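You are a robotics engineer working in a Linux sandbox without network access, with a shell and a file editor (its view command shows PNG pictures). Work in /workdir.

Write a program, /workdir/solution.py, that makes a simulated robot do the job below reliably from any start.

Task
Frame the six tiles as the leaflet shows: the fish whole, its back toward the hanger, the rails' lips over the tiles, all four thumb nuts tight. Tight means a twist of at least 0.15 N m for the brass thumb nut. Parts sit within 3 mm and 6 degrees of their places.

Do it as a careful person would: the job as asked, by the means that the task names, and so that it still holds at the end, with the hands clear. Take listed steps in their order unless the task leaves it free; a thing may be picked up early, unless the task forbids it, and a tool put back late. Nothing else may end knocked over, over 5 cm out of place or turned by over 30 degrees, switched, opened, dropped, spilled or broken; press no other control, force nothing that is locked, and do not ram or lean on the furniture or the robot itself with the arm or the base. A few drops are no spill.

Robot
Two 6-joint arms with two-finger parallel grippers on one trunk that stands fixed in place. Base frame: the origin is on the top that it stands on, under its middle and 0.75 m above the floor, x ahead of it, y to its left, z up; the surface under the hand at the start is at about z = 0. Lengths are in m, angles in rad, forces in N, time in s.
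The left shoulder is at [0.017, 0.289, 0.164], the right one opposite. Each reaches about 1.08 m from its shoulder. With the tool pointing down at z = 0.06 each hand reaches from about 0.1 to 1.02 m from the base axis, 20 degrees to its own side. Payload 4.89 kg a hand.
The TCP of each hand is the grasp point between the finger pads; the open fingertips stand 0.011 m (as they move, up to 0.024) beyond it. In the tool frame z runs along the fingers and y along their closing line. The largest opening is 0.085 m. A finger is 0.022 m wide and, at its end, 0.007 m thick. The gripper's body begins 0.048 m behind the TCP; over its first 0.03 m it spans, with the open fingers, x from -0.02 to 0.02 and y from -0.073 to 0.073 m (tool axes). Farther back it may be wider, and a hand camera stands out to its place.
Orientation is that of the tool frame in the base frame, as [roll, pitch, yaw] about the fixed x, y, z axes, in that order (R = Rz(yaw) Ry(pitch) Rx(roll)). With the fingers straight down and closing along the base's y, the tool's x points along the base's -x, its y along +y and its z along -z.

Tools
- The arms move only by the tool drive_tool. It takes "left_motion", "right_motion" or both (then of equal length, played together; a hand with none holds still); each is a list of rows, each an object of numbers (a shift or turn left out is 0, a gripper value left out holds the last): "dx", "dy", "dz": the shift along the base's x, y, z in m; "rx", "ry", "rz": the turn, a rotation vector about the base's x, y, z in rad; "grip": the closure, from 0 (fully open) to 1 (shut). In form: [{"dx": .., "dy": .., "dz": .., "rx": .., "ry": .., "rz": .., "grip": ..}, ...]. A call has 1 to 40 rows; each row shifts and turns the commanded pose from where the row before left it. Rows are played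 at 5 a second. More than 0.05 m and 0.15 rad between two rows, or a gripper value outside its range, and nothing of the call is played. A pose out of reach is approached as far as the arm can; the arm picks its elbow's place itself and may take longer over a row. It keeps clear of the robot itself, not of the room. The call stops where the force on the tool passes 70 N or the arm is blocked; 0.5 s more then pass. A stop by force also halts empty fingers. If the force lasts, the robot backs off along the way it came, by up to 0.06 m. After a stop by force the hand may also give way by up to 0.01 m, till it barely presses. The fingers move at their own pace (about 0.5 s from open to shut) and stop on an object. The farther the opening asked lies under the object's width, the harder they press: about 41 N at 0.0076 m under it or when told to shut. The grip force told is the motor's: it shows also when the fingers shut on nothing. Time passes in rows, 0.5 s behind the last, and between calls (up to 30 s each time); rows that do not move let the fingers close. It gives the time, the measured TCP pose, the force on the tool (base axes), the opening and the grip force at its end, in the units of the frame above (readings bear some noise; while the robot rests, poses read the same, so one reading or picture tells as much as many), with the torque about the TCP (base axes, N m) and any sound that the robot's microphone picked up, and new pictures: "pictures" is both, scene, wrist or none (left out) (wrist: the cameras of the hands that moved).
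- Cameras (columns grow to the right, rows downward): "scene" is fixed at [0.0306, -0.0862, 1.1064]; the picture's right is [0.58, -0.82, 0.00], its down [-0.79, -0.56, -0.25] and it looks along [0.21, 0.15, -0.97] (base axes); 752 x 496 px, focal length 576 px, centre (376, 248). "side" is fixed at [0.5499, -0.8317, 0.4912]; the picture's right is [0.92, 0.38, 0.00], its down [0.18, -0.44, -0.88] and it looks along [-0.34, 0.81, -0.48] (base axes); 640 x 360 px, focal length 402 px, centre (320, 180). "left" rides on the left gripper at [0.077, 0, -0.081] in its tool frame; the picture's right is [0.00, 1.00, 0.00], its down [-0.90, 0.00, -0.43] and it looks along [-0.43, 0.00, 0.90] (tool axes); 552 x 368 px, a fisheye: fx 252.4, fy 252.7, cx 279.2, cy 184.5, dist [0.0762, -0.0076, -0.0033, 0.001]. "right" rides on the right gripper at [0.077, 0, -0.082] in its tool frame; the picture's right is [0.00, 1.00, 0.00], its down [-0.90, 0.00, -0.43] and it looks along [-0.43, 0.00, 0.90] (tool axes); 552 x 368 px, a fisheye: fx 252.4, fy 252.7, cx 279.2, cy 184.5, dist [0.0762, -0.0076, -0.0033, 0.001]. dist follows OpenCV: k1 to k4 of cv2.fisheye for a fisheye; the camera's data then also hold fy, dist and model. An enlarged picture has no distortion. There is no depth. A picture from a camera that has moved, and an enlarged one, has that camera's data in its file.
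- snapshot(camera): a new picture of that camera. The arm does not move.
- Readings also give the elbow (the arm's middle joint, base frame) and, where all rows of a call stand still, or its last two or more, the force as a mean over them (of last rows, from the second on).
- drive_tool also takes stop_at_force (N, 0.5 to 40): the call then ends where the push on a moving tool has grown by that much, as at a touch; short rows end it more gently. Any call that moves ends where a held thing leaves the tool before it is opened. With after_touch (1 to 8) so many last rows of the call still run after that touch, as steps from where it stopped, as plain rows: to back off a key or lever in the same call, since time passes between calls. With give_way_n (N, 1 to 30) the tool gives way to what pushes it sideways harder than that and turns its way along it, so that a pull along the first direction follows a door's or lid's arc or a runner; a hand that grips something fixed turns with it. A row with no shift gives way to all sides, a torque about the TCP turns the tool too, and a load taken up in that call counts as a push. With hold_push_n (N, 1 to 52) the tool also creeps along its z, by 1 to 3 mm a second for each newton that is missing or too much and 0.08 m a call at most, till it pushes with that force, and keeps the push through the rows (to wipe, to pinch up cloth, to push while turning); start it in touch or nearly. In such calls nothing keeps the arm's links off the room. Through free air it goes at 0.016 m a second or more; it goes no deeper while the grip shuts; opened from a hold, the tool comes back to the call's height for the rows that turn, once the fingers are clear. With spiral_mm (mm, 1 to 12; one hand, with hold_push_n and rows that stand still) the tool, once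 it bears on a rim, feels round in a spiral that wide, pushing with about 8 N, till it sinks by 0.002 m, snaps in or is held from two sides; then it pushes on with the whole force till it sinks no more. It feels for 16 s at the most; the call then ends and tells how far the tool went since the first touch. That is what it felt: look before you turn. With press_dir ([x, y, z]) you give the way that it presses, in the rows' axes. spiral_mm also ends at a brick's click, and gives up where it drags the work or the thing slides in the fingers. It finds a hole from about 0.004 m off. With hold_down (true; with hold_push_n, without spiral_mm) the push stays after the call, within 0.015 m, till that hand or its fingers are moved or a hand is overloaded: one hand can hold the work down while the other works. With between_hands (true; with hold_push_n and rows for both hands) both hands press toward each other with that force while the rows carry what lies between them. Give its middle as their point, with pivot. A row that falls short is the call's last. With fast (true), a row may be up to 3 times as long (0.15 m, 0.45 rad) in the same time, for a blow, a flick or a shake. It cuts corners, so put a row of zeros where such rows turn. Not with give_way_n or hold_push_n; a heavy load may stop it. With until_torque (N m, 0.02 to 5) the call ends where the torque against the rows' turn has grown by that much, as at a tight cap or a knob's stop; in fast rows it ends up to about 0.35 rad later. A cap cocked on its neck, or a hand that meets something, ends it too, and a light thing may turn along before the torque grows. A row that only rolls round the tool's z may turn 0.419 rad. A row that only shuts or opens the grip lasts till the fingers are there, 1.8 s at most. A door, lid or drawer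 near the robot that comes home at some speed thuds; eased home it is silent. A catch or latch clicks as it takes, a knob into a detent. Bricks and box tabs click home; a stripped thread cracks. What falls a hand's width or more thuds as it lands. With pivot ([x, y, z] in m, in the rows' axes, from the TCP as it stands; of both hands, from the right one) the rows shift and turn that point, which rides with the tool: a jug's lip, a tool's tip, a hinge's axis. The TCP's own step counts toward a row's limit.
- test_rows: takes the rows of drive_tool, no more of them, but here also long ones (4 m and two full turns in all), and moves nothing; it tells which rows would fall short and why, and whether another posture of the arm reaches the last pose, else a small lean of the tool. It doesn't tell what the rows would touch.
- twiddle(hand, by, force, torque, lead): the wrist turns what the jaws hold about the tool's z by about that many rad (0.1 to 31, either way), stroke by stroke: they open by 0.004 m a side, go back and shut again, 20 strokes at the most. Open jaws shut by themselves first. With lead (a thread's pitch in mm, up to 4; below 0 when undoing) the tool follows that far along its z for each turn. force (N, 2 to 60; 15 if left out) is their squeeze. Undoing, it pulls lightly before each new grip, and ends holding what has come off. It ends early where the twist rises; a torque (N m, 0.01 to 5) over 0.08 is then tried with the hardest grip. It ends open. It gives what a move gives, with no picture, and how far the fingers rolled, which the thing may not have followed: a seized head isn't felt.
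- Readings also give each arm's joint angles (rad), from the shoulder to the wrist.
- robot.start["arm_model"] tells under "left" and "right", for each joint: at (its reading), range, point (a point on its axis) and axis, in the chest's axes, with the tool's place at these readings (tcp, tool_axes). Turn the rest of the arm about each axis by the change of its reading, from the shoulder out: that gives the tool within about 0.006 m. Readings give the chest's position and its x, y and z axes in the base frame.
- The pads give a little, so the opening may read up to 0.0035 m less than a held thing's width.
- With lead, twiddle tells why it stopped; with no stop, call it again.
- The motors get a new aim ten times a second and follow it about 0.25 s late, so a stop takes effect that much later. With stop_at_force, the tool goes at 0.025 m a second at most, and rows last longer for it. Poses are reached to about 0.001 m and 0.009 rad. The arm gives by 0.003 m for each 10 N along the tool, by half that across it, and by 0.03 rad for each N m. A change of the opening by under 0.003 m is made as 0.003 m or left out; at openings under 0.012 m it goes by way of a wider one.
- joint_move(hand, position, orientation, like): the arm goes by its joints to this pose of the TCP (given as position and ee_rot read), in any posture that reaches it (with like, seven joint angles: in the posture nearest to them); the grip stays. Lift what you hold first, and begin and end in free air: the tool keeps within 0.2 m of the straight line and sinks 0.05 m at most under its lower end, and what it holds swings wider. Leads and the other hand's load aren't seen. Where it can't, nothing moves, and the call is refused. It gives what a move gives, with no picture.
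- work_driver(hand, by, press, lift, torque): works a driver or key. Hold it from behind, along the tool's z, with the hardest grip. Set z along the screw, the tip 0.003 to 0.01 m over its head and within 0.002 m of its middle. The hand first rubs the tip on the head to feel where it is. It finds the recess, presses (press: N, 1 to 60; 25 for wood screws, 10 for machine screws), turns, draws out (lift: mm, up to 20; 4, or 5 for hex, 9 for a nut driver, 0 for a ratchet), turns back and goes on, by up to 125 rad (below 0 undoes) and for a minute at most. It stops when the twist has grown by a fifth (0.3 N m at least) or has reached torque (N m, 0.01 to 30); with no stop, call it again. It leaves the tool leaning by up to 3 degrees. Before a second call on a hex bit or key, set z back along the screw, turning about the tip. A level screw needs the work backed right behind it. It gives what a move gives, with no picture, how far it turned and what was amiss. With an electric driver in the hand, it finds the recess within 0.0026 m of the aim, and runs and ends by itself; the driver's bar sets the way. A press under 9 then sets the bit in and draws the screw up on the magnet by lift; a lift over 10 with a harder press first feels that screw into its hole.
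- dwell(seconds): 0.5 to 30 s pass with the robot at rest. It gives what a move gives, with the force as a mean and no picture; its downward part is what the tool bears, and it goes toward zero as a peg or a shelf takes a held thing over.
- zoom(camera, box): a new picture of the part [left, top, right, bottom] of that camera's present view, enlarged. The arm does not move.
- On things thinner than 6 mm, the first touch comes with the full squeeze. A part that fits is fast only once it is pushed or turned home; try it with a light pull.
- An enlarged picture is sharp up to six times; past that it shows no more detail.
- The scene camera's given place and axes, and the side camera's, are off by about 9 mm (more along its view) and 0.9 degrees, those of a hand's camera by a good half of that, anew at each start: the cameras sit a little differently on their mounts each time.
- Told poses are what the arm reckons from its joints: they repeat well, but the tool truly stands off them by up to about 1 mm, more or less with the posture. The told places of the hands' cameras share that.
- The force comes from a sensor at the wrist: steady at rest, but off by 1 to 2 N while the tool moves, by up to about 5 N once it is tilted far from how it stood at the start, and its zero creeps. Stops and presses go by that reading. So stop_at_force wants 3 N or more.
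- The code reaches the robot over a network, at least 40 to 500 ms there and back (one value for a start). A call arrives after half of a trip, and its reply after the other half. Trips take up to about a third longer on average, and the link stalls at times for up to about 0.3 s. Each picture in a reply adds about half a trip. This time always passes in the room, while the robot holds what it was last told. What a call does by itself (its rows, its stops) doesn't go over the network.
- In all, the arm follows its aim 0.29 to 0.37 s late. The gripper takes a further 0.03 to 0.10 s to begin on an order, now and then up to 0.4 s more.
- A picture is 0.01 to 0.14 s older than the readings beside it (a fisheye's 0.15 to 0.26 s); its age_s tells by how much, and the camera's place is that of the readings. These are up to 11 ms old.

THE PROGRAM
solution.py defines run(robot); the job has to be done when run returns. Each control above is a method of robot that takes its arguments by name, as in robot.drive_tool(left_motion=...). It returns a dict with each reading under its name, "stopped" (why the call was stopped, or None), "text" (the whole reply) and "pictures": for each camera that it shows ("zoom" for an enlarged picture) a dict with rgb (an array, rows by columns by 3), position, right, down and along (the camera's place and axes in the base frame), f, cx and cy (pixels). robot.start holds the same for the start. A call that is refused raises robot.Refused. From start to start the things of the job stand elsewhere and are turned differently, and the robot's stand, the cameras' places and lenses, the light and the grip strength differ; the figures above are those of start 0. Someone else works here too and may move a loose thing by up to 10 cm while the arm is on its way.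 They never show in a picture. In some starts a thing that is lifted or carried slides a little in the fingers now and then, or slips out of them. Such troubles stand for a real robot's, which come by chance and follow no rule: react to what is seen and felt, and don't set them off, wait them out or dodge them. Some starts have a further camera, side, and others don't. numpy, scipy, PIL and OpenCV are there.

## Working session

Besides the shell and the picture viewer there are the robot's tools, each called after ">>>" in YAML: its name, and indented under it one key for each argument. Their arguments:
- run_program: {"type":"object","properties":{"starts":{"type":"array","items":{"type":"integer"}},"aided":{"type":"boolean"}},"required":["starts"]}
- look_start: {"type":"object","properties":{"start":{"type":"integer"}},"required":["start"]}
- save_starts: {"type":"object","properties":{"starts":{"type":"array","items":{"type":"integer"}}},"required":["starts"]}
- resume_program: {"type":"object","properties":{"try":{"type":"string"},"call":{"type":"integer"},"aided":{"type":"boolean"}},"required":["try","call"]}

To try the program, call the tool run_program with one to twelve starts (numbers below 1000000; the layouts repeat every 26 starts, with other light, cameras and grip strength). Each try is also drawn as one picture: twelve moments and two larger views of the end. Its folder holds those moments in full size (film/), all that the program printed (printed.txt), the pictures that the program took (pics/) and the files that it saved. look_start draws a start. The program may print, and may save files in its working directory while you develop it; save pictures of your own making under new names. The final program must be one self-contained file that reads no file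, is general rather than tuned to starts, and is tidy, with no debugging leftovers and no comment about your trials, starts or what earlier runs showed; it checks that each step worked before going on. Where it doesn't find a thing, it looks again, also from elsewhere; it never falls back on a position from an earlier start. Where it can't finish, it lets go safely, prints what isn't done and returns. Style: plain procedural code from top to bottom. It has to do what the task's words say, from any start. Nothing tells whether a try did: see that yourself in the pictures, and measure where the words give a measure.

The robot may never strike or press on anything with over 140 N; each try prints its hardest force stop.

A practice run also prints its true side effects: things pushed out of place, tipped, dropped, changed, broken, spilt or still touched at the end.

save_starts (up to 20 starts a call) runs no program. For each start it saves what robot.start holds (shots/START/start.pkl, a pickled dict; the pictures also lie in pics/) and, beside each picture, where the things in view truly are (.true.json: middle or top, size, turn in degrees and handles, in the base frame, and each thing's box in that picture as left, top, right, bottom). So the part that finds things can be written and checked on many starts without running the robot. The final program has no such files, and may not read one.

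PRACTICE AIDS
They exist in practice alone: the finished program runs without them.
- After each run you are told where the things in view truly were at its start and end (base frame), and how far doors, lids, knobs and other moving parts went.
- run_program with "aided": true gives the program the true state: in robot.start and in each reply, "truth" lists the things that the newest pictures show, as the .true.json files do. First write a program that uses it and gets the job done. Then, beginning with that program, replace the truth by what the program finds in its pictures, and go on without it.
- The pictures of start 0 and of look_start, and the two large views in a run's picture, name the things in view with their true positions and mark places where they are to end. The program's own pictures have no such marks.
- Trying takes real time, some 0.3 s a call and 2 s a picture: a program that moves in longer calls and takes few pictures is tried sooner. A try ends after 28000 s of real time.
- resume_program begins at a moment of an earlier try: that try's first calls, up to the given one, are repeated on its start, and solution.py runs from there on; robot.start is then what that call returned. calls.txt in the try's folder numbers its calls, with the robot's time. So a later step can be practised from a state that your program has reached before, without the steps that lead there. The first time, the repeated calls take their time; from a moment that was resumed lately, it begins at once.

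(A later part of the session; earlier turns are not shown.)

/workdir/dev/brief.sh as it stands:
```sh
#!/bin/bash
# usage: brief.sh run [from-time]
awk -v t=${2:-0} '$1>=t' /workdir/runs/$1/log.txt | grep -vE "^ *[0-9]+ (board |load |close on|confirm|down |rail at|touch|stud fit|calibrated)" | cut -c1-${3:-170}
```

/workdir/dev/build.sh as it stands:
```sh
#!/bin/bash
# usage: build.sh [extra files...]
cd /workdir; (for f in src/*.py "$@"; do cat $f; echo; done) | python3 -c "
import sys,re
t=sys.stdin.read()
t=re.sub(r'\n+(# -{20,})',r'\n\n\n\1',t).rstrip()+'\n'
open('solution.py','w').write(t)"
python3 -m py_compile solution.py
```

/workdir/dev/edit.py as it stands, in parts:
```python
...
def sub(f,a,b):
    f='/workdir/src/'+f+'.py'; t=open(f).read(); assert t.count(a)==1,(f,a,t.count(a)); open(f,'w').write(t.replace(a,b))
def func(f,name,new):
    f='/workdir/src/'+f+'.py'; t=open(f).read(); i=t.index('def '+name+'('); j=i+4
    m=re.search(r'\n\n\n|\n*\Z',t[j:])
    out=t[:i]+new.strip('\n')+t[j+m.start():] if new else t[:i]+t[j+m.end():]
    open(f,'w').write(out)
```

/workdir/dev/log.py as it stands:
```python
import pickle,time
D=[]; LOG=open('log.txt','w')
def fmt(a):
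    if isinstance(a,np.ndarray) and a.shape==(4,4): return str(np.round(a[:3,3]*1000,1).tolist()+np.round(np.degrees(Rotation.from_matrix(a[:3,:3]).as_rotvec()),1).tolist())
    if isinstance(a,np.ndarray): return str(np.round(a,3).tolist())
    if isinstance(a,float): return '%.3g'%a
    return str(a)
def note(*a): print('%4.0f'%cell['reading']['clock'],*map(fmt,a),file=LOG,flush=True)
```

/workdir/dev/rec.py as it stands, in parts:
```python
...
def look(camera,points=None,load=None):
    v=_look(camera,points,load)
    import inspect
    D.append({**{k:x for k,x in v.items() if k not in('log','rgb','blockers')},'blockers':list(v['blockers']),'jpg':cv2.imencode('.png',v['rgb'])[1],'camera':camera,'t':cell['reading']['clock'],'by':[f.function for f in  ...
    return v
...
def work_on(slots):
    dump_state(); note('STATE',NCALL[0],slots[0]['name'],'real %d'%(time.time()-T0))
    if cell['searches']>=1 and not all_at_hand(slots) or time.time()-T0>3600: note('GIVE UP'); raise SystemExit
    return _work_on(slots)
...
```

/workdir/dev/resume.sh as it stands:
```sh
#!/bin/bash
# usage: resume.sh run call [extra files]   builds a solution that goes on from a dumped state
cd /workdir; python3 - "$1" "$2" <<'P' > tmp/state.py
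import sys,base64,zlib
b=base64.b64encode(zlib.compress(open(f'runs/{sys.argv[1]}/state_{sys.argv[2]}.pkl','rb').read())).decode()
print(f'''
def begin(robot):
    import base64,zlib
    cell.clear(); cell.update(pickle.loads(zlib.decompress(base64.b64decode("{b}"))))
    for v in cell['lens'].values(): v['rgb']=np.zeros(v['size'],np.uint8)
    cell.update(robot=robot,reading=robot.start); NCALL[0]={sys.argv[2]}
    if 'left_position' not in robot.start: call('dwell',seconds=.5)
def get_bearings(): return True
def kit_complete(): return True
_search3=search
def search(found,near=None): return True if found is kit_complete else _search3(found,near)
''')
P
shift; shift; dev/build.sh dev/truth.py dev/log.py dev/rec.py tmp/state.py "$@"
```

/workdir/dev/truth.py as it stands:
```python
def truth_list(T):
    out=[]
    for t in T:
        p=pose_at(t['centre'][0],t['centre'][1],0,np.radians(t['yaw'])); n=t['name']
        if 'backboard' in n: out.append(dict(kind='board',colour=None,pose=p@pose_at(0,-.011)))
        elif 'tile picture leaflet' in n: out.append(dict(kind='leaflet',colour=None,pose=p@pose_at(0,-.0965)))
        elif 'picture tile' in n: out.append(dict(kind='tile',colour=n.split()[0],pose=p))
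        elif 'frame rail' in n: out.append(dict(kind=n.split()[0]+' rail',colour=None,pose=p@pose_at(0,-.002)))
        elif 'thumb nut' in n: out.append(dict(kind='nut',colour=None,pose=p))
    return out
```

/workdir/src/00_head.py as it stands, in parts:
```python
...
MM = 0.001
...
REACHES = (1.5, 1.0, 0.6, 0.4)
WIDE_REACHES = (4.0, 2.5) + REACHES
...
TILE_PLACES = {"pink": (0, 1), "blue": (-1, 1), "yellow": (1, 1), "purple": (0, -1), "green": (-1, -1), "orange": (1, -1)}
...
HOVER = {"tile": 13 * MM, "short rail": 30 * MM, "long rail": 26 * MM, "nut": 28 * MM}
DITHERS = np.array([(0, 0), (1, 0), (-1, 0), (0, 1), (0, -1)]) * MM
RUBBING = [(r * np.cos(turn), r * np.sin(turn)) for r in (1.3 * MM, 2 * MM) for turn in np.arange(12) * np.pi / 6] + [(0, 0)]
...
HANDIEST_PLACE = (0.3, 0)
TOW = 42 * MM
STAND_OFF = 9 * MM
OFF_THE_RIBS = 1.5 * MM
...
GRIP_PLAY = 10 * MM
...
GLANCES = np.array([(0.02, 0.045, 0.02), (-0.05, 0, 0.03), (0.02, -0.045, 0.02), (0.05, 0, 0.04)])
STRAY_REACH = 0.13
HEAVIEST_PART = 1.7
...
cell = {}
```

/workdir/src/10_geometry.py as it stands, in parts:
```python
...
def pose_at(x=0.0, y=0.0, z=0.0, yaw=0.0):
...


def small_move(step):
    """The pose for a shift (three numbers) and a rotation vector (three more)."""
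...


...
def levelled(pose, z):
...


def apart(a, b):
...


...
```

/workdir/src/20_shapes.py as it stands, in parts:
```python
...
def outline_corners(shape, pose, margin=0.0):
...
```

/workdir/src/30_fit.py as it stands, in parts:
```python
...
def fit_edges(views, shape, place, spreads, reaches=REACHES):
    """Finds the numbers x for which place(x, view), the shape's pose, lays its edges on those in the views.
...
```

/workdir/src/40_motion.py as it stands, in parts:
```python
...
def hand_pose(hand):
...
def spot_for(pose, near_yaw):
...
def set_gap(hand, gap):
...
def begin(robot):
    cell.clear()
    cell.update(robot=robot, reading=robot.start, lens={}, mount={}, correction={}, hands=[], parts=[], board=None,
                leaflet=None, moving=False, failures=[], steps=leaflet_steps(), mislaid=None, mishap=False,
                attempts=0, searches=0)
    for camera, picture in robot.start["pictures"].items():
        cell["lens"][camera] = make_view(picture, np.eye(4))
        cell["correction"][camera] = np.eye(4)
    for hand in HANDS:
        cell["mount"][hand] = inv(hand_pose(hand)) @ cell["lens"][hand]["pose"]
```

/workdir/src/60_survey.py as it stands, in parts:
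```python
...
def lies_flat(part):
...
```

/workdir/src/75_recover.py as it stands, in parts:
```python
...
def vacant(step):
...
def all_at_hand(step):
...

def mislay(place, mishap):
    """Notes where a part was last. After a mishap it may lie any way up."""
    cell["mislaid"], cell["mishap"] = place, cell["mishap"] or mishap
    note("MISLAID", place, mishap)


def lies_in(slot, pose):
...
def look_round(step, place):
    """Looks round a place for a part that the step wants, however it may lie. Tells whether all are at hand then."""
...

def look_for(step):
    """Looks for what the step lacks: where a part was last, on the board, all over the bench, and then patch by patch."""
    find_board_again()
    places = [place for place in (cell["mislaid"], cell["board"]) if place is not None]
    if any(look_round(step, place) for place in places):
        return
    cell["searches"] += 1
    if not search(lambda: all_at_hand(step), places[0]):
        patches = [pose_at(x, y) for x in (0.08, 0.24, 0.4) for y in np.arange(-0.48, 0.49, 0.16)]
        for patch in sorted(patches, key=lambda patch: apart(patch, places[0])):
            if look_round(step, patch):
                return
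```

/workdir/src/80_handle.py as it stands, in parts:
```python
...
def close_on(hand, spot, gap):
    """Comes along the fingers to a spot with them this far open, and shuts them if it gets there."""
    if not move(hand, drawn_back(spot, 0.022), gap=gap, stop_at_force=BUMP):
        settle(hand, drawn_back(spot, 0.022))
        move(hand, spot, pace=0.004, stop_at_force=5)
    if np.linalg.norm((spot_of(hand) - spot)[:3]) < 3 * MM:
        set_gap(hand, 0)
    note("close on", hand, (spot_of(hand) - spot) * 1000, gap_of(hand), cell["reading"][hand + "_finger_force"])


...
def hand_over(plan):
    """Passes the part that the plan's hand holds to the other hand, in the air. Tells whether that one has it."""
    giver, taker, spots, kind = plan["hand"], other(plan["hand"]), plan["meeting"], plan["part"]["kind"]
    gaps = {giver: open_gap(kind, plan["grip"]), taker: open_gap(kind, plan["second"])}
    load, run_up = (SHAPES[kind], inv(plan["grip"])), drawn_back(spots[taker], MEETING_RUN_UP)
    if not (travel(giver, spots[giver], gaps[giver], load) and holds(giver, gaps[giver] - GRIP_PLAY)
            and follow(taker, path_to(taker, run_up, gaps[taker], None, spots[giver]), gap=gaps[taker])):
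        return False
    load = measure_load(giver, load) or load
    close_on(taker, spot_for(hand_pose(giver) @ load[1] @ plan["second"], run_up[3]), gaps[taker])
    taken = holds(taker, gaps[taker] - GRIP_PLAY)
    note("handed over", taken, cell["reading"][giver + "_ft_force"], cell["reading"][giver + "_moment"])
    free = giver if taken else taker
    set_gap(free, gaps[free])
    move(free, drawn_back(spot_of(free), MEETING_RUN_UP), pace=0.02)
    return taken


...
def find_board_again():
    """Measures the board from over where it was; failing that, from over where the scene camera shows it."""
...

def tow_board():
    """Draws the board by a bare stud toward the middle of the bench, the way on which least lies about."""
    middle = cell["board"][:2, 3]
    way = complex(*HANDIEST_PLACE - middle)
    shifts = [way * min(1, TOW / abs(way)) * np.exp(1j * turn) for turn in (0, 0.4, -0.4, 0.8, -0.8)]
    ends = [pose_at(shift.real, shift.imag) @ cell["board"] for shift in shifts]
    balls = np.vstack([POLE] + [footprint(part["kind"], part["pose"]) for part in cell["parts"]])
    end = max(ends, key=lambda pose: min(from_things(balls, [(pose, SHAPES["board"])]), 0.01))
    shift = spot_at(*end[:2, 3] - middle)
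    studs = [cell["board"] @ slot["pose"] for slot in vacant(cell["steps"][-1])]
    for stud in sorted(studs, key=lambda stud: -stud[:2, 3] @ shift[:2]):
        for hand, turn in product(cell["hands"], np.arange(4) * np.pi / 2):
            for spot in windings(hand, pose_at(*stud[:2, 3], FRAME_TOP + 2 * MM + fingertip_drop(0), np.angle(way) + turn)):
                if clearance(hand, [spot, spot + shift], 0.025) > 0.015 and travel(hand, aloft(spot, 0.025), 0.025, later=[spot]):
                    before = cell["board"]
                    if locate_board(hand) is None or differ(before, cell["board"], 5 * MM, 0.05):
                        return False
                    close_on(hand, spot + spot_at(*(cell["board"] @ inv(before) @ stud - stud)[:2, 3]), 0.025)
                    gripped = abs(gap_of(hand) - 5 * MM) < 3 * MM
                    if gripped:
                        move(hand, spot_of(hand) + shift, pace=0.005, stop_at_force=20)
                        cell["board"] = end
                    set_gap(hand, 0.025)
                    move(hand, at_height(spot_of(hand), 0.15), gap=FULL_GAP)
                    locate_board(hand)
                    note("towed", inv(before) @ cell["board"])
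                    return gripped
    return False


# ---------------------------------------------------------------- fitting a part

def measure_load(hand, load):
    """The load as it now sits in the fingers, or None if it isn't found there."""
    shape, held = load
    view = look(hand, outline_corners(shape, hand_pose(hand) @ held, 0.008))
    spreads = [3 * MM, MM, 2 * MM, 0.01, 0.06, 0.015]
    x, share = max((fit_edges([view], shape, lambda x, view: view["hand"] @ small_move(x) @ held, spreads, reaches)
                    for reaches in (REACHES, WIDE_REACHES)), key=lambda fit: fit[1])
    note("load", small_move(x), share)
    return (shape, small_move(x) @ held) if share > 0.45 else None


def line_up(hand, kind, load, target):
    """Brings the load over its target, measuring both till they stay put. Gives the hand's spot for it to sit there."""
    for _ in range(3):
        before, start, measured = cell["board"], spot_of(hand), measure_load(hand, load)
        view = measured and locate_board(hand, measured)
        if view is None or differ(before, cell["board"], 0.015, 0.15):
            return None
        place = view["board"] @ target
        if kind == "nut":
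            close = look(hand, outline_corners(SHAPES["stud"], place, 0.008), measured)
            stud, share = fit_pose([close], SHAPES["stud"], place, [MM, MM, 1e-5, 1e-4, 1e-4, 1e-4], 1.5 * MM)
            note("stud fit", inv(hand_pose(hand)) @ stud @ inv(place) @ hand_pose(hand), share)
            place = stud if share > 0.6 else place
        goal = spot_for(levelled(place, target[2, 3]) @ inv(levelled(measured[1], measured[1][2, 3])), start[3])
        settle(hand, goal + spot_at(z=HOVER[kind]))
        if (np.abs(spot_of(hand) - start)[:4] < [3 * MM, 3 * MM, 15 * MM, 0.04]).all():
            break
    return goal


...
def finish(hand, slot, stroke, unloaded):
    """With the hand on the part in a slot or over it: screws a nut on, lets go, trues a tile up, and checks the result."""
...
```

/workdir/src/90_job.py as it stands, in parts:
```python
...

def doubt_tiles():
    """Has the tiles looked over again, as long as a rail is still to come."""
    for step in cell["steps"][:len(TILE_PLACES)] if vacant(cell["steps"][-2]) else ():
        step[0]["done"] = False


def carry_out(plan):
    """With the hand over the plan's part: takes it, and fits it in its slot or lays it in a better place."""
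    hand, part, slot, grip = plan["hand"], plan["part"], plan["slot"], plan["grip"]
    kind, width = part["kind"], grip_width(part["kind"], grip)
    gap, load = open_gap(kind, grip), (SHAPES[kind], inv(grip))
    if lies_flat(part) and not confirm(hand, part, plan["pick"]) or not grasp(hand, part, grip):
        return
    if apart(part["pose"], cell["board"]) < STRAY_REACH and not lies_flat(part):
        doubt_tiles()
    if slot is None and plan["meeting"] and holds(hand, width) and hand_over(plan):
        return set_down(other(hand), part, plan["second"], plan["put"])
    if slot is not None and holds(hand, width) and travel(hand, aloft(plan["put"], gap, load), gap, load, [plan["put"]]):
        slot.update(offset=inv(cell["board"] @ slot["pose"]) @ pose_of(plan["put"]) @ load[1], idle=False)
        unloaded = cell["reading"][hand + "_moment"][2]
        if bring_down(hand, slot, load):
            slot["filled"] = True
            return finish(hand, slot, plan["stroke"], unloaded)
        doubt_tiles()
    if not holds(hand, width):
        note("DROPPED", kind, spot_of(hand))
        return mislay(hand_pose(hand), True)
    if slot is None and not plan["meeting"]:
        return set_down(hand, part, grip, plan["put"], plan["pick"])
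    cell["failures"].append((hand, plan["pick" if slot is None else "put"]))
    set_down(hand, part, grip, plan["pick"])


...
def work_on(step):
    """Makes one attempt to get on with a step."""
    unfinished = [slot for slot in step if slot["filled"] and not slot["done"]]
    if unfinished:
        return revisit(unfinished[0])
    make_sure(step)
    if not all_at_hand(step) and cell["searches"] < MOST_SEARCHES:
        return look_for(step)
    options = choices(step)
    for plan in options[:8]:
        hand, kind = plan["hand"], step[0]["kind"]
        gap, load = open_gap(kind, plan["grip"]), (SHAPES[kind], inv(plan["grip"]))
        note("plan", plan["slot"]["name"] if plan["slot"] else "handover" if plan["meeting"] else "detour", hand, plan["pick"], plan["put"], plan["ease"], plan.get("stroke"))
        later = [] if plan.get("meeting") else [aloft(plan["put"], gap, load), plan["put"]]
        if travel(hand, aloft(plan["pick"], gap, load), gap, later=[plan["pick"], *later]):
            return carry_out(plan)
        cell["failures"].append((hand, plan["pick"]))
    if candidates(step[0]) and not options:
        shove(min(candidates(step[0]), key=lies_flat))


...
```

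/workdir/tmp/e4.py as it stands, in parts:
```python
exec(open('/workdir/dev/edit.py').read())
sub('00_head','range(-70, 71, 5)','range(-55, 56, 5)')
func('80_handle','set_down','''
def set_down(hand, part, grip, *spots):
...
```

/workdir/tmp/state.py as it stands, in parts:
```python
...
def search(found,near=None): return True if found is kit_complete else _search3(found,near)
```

```bash
cd /workdir; cat > tmp/e1.py <<'EOF'
exec(open('/workdir/dev/edit.py').read())
sub('40_motion','attempts=0, searches=0)','shaken=False, attempts=0, searches=0)')
func('75_recover','mislay','''def mislay(place, mishap):
    """Notes where a part was last. After a mishap it may lie any way up, and may have shifted the tiles."""
    cell["mislaid"], cell["mishap"] = place, cell["mishap"] or mishap
    cell["shaken"] |= mishap and apart(place, cell["board"]) < STRAY_REACH
    note("MISLAID", place, mishap)
''')
func('75_recover','look_for','''def look_for(step):
    """Looks for what the step lacks: where a part was last, on the board, all over the bench, and then patch by patch."""
    find_board_again()
    places = [place for place in (cell["mislaid"], cell["board"]) if place is not None]
    patches = sorted((pose_at(x, y) for x, y in PATCHES), key=lambda patch: apart(patch, places[0]))
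    found = (any(look_round(step, place) for place in places) or search(lambda: all_at_hand(step), places[0])
             or any(look_round(step, patch) for patch in patches))
    cell["searches"] += not found
''')
sub('00_head','STRAY_REACH = 0.13','PATCHES = list(product((0.08, 0.24, 0.4), np.arange(-0.48, 0.49, 0.16)))\nSTRAY_REACH = 0.13')
func('90_job','doubt_tiles','''def doubt_tiles():
    """Has the tiles looked over again, as long as a rail is still to come."""
    cell["shaken"] = False
    for step in cell["steps"][:len(TILE_PLACES)] if vacant(cell["steps"][-2]) else ():
        step[0]["done"] = False
''')
sub('90_job','''    if apart(part["pose"], cell["board"]) < STRAY_REACH and not lies_flat(part):
        doubt_tiles()
''','''    cell["shaken"] |= apart(part["pose"], cell["board"]) < STRAY_REACH and not lies_flat(part)
''')
sub('90_job','''            return finish(hand, slot, plan["stroke"], unloaded)
        doubt_tiles()
''','''            return finish(hand, slot, plan["stroke"], unloaded)
        cell["shaken"] = True
''')
sub('90_job','''        return look_for(step)
    options''','''        return look_for(step)
    if cell["shaken"] and all(map(lies_flat, cell["parts"])):
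        return doubt_tiles()
    options''')
sub('80_handle','''and shuts them if it gets there."""''','''and grips hard if it gets there."""''')
sub('80_handle','''        set_gap(hand, 0)
    note("close on"''','''        set_gap(hand, gap - 2 * GRIP_PLAY)
    note("close on"''')
s=open('/workdir/src/80_handle.py').read()
a=s.index('def tow_board'); b=s.index('# ---------------------------------------------------------------- fitting a part')
s=s[:a]+s[a:b].replace('0.025','STUD_GAP')+s[b:]
open('/workdir/src/80_handle.py','w').write(s)
sub('00_head','TOW = 42 * MM','TOW = 42 * MM\nSTUD_GAP = 18 * MM')
func('80_handle','measure_load','''def measure_load(hand, load):
    """The load as it now sits in the fingers, or None if it isn't found there. It may have slid down or tipped."""
    shape, held = load
    view = look(hand, outline_corners(shape, hand_pose(hand) @ held, 0.008))

    def fit_from(slide, reaches):
        start, spreads = small_move(slide) @ held, [3 * MM, MM, 2 * MM, 0.01, 0.06, 0.015]
        x, share = fit_edges([view], shape, lambda x, view: view["hand"] @ small_move(x) @ start, spreads, reaches)
        return share - 0.1 * any(slide), small_move(x) @ start

    fits = [fit_from([0] * 6, REACHES)] + [fit_from(slide, WIDE_REACHES) for slide in SLIDES]
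    share, pose = max(fits, key=lambda fit: fit[0])
    note("load", pose @ inv(held), share, np.array([fit[0] for fit in fits]))
    return (shape, pose) if share > 0.45 else None
''')
sub('00_head','DITHERS =','''SLIDES = [[0] * 6] + [[26 * MM * tip, 0, -3 * MM, 0, tip, 0] for tip in (0, -0.09, 0.09)]
SLIGHT_TILT = np.radians(2)
DITHERS =''')
sub('80_handle','''        goal = spot_for(levelled(place, target[2, 3]) @ inv(levelled(measured[1], measured[1][2, 3])), start[3])
''','''        held = measured[1]
        if kind == "nut" or held[2, 2] > np.cos(SLIGHT_TILT):
            held = levelled(held, held[2, 3])
        goal = spot_for(levelled(place, target[2, 3]) @ inv(held), start[3])
''')
EOF
cat dev/edit.py; python3 tmp/e1.py && sed -i "s/cell\['searches'\]>=1 and not all_at_hand(slots)/cell['searches']>=1/" dev/rec.py && sed -i "s/cell.update(robot=robot,reading=robot.start); NCALL/cell.setdefault('shaken',False); cell.update(robot=robot,reading=robot.start); NCALL/" dev/resume.sh; dev/build.sh dev/truth.py dev/log.py dev/rec.py; grep -n "STATE\|DROP\|MISL" runs/040_start45/log.txt | head -20; grep -n "STATE\|DROP\|MISL" runs/040_start49/log.txt | tail -6;  grep -n "STATE\|DROP\|MISL" runs/040_start50/log.txt | head -12
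```

```text
import re
def sub(f,a,b):
    f='/workdir/src/'+f+'.py'; t=open(f).read(); assert t.count(a)==1,(f,a,t.count(a)); open(f,'w').write(t.replace(a,b))
def func(f,name,new):
    f='/workdir/src/'+f+'.py'; t=open(f).read(); i=t.index('def '+name+'('); j=i+4
    m=re.search(r'\n\n\n|\n*\Z',t[j:])
    out=t[:i]+new.strip('\n')+t[j+m.start():] if new else t[:i]+t[j+m.end():]
    open(f,'w').write(out)
3: 156 STATE 79 pink tile real 82
14: 205 STATE 104 blue tile real 104
25: 245 STATE 127 yellow tile real 121
36: 294 STATE 152 purple tile real 140
41: 328 STATE 167 purple tile real 150
52: 369 STATE 191 green tile real 166
67: 422 STATE 224 orange tile real 187
72: 442 DROPPED tile [0.24, 0.003, 0.084, 0.562, -0.011, 0.002]
73: 442 MISLAID [240.5, 3.0, 83.9, 0.3, -0.6, 32.2] True
74: 442 STATE 234 orange tile real 193
77: 491 STATE 256 orange tile real 213
83: 531 MISLAID [254.5, 110.4, 84.2, -0.4, -0.0, -54.0] True
84: 531 STATE 271 pink tile real 224
87: 536 STATE 275 blue tile real 226
98: 563 MISLAID [261.9, 71.2, 14.0, 0.0, 0.0, -86.0] True
99: 563 STATE 295 blue tile real 237
133:1583 STATE 745 blue tile real 583
134:1583 MISLAID [-0.3, -18.4, 60.9, 53.4, 120.6, -76.8] True
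135:1583 STATE 745 blue tile real 583
156: 876 STATE 507 thumb nut 1 real 398
170:1015 STATE 574 thumb nut 1 real 476
183:1149 STATE 637 thumb nut 1 real 547
188:1174 DROPPED nut [0.425, -0.348, 0.085, -0.002, 0.003, -0.004]
189:1174 MISLAID [425.3, -347.7, 85.3, -0.2, 0.2, -0.1] True
190:1174 STATE 649 thumb nut 1 real 553
3: 136 STATE 85 pink tile real 87
8: 167 STATE 99 pink tile real 98
19: 193 STATE 122 blue tile real 110
24: 220 STATE 135 blue tile real 123
35: 248 STATE 157 yellow tile real 135
46: 286 STATE 181 purple tile real 151
57: 329 STATE 207 green tile real 166
71: 366 STATE 239 orange tile real 182
80: 407 MISLAID [327.8, 495.0, 8.2, 0.5, 0.0, -156.4] True
81: 407 STATE 260 pink tile real 199
84: 420 STATE 265 blue tile real 202
90: 436 STATE 280 yellow tile real 208
```

```bash
cd /workdir; cat tmp/stop.py tmp/lim.py; dev/resume.sh 040_start45 234
```

```text
_w2=work_on; CNT=[0]
def work_on(step):
    CNT[0]+=1
    if CNT[0]>LIMIT: raise SystemExit
    return _w2(step)
LIMIT=3
```

>>> resume_program:
  try: "040_start45"
  call: 234

```text
start 45: the program ran to its end; ended at 1568 s after 525 calls; force stops 0; side effects: none; picture: runs/041_start45/film.png
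truly, at the start (base frame, m): picture backboard middle [0.253, 0.022, 0.019], turned -86.0 degrees; blue picture tile middle [0.352, 0.368, 0.005], turned 141.0 degrees; pink picture tile middle [0.383, 0.05, 0.005], turned 89.0 degrees; yellow picture tile middle [0.173, 0.263, 0.005], turned -132.0 degrees; green picture tile middle [0.081, 0.252, 0.005], turned 170.0 degrees; purple picture tile middle [0.235, 0.392, 0.005], turned -6.0 degrees; orange picture tile middle [0.334, 0.194, 0.005], turned 61.0 degrees; short frame rail middle [0.159, -0.24, 0.008], turned 12.0 degrees; long frame rail middle [0.413, 0.192, 0.008], turned -94.0 degrees; short frame rail middle [0.197, -0.322, 0.008], turned -169.0 degrees; long frame rail middle [0.405, -0.127, 0.008], turned 76.0 degrees; brass thumb nut middle [0.476, -0.245, 0.007], turned 116.0 degrees; brass thumb nut middle [0.092, 0.006, 0.007], turned -8.0 degrees; brass thumb nut middle [0.02, -0.192, 0.007], turned 40.0 degrees; brass thumb nut middle [0.129, -0.08, 0.007], turned -146.0 degrees; tile picture leaflet middle [0.572, 0.03, 0.133], turned -92.0 degrees
truly, at the end (base frame, m): picture backboard middle [0.246, 0.021, 0.019], turned -86.0 degrees; blue picture tile middle [0.257, 0.075, 0.019], turned -86.0 degrees; pink picture tile middle [0.26, 0.022, 0.019], turned -86.0 degrees; yellow picture tile middle [0.265, -0.028, 0.019], turned -86.0 degrees; green picture tile middle [0.205, 0.07, 0.019], turned -86.0 degrees; purple picture tile middle [0.209, 0.018, 0.019], turned -86.0 degrees; orange picture tile middle [0.214, -0.032, 0.019], turned -85.0 degrees; short frame rail middle [0.241, -0.065, 0.022], turned 4.0 degrees; long frame rail middle [0.175, 0.015, 0.021], turned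 -86.0 degrees; short frame rail middle [0.229, 0.106, 0.022], turned -176.0 degrees; long frame rail middle [0.295, 0.025, 0.021], turned 94.0 degrees; brass thumb nut middle [0.29, 0.112, 0.036], turned 93.0 degrees; brass thumb nut middle [0.167, 0.102, 0.036], turned -25.0 degrees; brass thumb nut middle [0.303, -0.062, 0.036], turned -5.0 degrees; brass thumb nut middle [0.18, -0.071, 0.036], turned 168.0 degrees; plaster mould leaflet middle [0.359, -0.87, 0.133], turned -90.0 degrees
The frame is finished.
```

```bash
cd /workdir; dev/brief.sh 041_start45 0 | head -70; grep " load " runs/041_start45/log.txt; dev/build.sh dev/truth.py dev/log.py dev/rec.py
```

```text
 442 STATE 234 orange tile real 119
 492 examine tile orange [246.3, 23.7, 26.8, -9.6, -9.1, -51.0] [245.9, 24.6, 23.3, 0.1, 0.4, -53.6] 0.817
 492 STATE 256 orange tile real 136
 492 plan detour left [0.246, 0.025, 0.046, -0.936, 0.0, -0.001] [0.26, 0.18, 0.023, -0.936, -0.0, 0.0] 0.667 None
 524 weight 1.2 [0.01, -0.09, -0.01] [-0.0, 0.0, 0.0, 0.0, -0.009, -0.006]
 528 weight 1.4 [-0.03, -0.09, 0.0] [-0.0, 0.0, 0.0, 0.0, -0.009, -0.006]
 533 STOP stopped in row 6 (left hand): the held thing left the tool; the commanded pose is now the measured one
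 533 MISLAID [253.0, 105.9, 85.6, -0.5, -0.5, -53.6] True
 533 STATE 272 orange tile real 147
 579 examine tile orange [251.8, 80.8, 29.5, 3.2, 4.7, -146.2] [252.2, 79.5, 34.3, 171.3, 54.4, -1.2] 0.63
 579 STATE 293 orange tile real 162
 579 plan detour left [0.252, 0.08, 0.047, -0.956, -0.0, -0.014] [0.26, 0.18, 0.023, -0.956, -0.0, 0.0] 0.775 None
 593 weight 0.4 [0.02, -0.07, 0.02] [-0.0, -0.0, 0.0, -0.0, 0.002, 0.011]
 598 weight 0.9 [-0.2, -0.02, 0.01] [-0.0, -0.0, 0.0, -0.0, 0.002, 0.011]
 608 set down [260.2, 179.9, 0.6, 0.1, -0.3, -54.6] True 0.639
 611 STATE 310 orange tile real 172
 611 STATE 310 pink tile real 172
 617 slot pink tile [-0.4, -0.5, -0.0, -0.1, -0.4, -0.0] 0.898
 617 STATE 315 blue tile real 174
 622 slot blue tile [0.5, -0.3, -0.2, -0.4, -0.5, -0.6] 0.572
 622 STATE 319 yellow tile real 176
 627 slot yellow tile [0.9, 0.6, -0.7, 0.1, -0.0, -0.2] 0.646
 627 STATE 323 purple tile real 178
 632 slot purple tile [-0.2, -0.2, -0.0, -0.2, 0.2, 0.1] 0.742
 632 STATE 327 green tile real 179
 637 slot green tile [1.3, 0.8, -0.4, 0.5, 0.3, 0.2] 0.898
 637 STATE 331 orange tile real 181
 637 plan orange tile left [0.26, 0.18, 0.026, -0.953, -0.0, 0.0] [0.209, -0.036, 0.04, -1.502, -0.0, 0.0] 1 0
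 673 slot orange tile [1.0, -9.2, -0.4, 0.1, 0.6, 0.0] 0.607
 681 nudge [0.0, -1.0] 9.23 0.137
 687 slot orange tile [0.8, 0.6, 0.2, -0.3, 0.7, 0.2] 0.497
 687 STATE 364 short rail at the tail real 203
 687 plan short rail at the tail left [0.159, -0.239, 0.033, -2.938, -0.0, 0.0] [0.245, -0.067, 0.047, -3.073, -0.0, 0.0] 1 0
 723 rubbed [0.734, -0.063, 6.836, -1.684, -3.0, -3.593] [0.2, 0.6, 0.6] [0.08, -0.07, -0.03]
 730 slot short rail at the tail [-0.5, -0.6, 0.7, 0.2, -0.6, -0.1] 0.743
 730 STATE 388 short rail at the tail real 221
 730 plan detour right [0.203, -0.321, 0.029, 0.189, 0.524, 0.0] [0.206, -0.271, 0.029, 0.189, 0.524, 0.0] 1 None
 770 set down [199.4, -269.8, -0.1, -0.6, -0.2, -169.1] True -0.146
 773 STATE 405 short rail at the tail real 233
 773 plan short rail at the head left [0.2, -0.272, 0.033, 0.189, -0.0, 0.0] [0.234, 0.103, 0.047, 0.063, -0.0, 0.0] 1 0
 819 slot short rail at the head [-0.5, -0.5, -0.2, 0.3, -0.2, -0.0] 0.83
 819 STATE 428 long rail at the back real 250
 819 plan long rail at the back left [0.403, -0.128, 0.033, 1.32, -0.0, 0.0] [0.299, 0.022, 0.047, 1.633, -0.0, 0.0] 1 0
 850 rubbed [-0.121, 0.176, 1.396, 4.611, 0.0, 3.593] [-0.3, 1.2, -0.4] [-0.09, -0.17, 0.01]
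 857 slot long rail at the back [-0.4, -0.0, -0.5, -0.2, -0.1, 0.0] 0.72
 857 STATE 449 long rail at the back real 265
 857 plan long rail at the belly left [0.412, 0.19, 0.033, 1.507, -0.0, 0.0] [0.18, 0.015, 0.047, 1.636, -0.0, 0.0] 1 0
 888 slot long rail at the belly [0.0, -0.5, 0.0, -0.2, -0.1, 0.0] 0.839
 888 STATE 469 thumb nut 1 real 278
 888 plan thumb nut 3 left [0.129, -0.08, 0.029, 1.396, -0.0, 0.0] [0.182, -0.072, 0.058, 1.286, -0.0, 0.0] 1 2.44
1029 run down 38.4 True [-0.2, 0.3, -6.4, 16.0, -7.0, -2.0]
1034 tight [0.12, 0.04, 0.16, 0.25] -0.01
1038 slot thumb nut 3 [0.2, 0.2, 0.6, -0.8, -0.6, -0.0] 0.78
1038 STATE 533 thumb nut 1 real 354
1038 plan thumb nut 1 left [0.02, -0.193, 0.029, 1.047, -0.0, 0.0] [0.304, -0.064, 0.058, 0.933, -0.0, 0.0] 1 2.44
1187 run down 38.4 True [-0.2, -0.8, -6.6, 9.0, -4.0, 4.0]
1196 tight [0.07, 0.06, 0.15, 0.19, 0.23, 0.2, 0.19] 0
1200 slot thumb nut 1 [0.2, -0.1, -0.4, 0.1, 0.1, -0.0] 0.532
1200 STATE 604 thumb nut 1 real 438
1200 plan thumb nut 4 left [0.473, -0.244, 0.029, 0.349, -0.0, 0.0] [0.294, 0.11, 0.058, 0.233, -0.0, 0.0] 1 2.44
1350 run down 38 True [-0.9, 0.4, -6.7, 12.0, 3.0, 0.0]
1360 tight [0.07, 0.1, 0.05, 0.13, 0.2, 0.17, 0.18, 0.24] 0
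1365 slot thumb nut 4 [1.0, -0.1, 0.0, 0.3, 0.0, 0.0] 0.486
1365 STATE 673 thumb nut 1 real 542
1365 plan detour left [0.097, 0.008, 0.027, 0.349, 0.524, 0.0] [0.145, -0.118, 0.027, 0.349, 0.524, 0.0] 1 None
1394 set down [140.0, -119.8, -0.7, 0.0, -0.2, -0.2] True -0.642
1398 STATE 688 thumb nut 1 real 554
1398 plan thumb nut 2 left [0.14, -0.12, 0.029, 0.346, -0.0, 0.0] [0.168, 0.101, 0.058, 0.251, -0.0, 0.0] 1 2.44
1544 run down 38 True [-0.4, 0.2, -6.2, 4.0, -2.0, -3.0]
1552 tight [0.11, 0.05, 0.05, 0.12, 0.12, 0.17, 0.26] 0.01
 656 load [-0.2, -0.3, 0.3, -0.0, 2.9, -0.0] 0.942 [0.942, 0.82, 0.602, 0.743, 0.774]
 661 load [-0.2, -0.7, -0.9, -0.1, 1.0, 0.0] 0.896 [0.88, 0.896, 0.735, 0.525, 0.805]
 710 load [-1.7, -0.7, -0.3, -0.1, 1.5, 0.2] 0.838 [0.282, 0.838, 0.808, 0.723, 0.835]
 806 load [0.9, -0.6, 0.2, -0.1, 0.7, 0.4] 0.881 [0.881, 0.881, 0.808, 0.577, 0.824]
 839 load [-0.3, -0.7, -1.0, -0.1, 0.6, -0.1] 0.833 [0.833, 0.8, 0.766, 0.694, 0.753]
 876 load [-0.3, -0.7, -0.4, -0.1, 1.3, 0.1] 0.826 [0.826, 0.813, 0.701, 0.703, 0.732]
 906 load [-0.6, -0.8, 0.2, -0.0, 0.8, 0.0] 0.854 [0.854, 0.854, 0.697, 0.617, 0.786]
1060 load [0.3, -0.8, 0.2, -0.0, 0.8, 0.0] 0.9 [0.9, 0.9, 0.762, 0.711, 0.844]
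1223 load [0.7, -0.7, -0.4, -0.1, 0.4, 0.0] 0.942 [0.942, 0.942, 0.8, 0.779, 0.821]
1416 load [1.2, -0.8, -0.2, -0.1, 0.2, 0.0] 0.859 [0.849, 0.859, 0.773, 0.705, 0.786]
```

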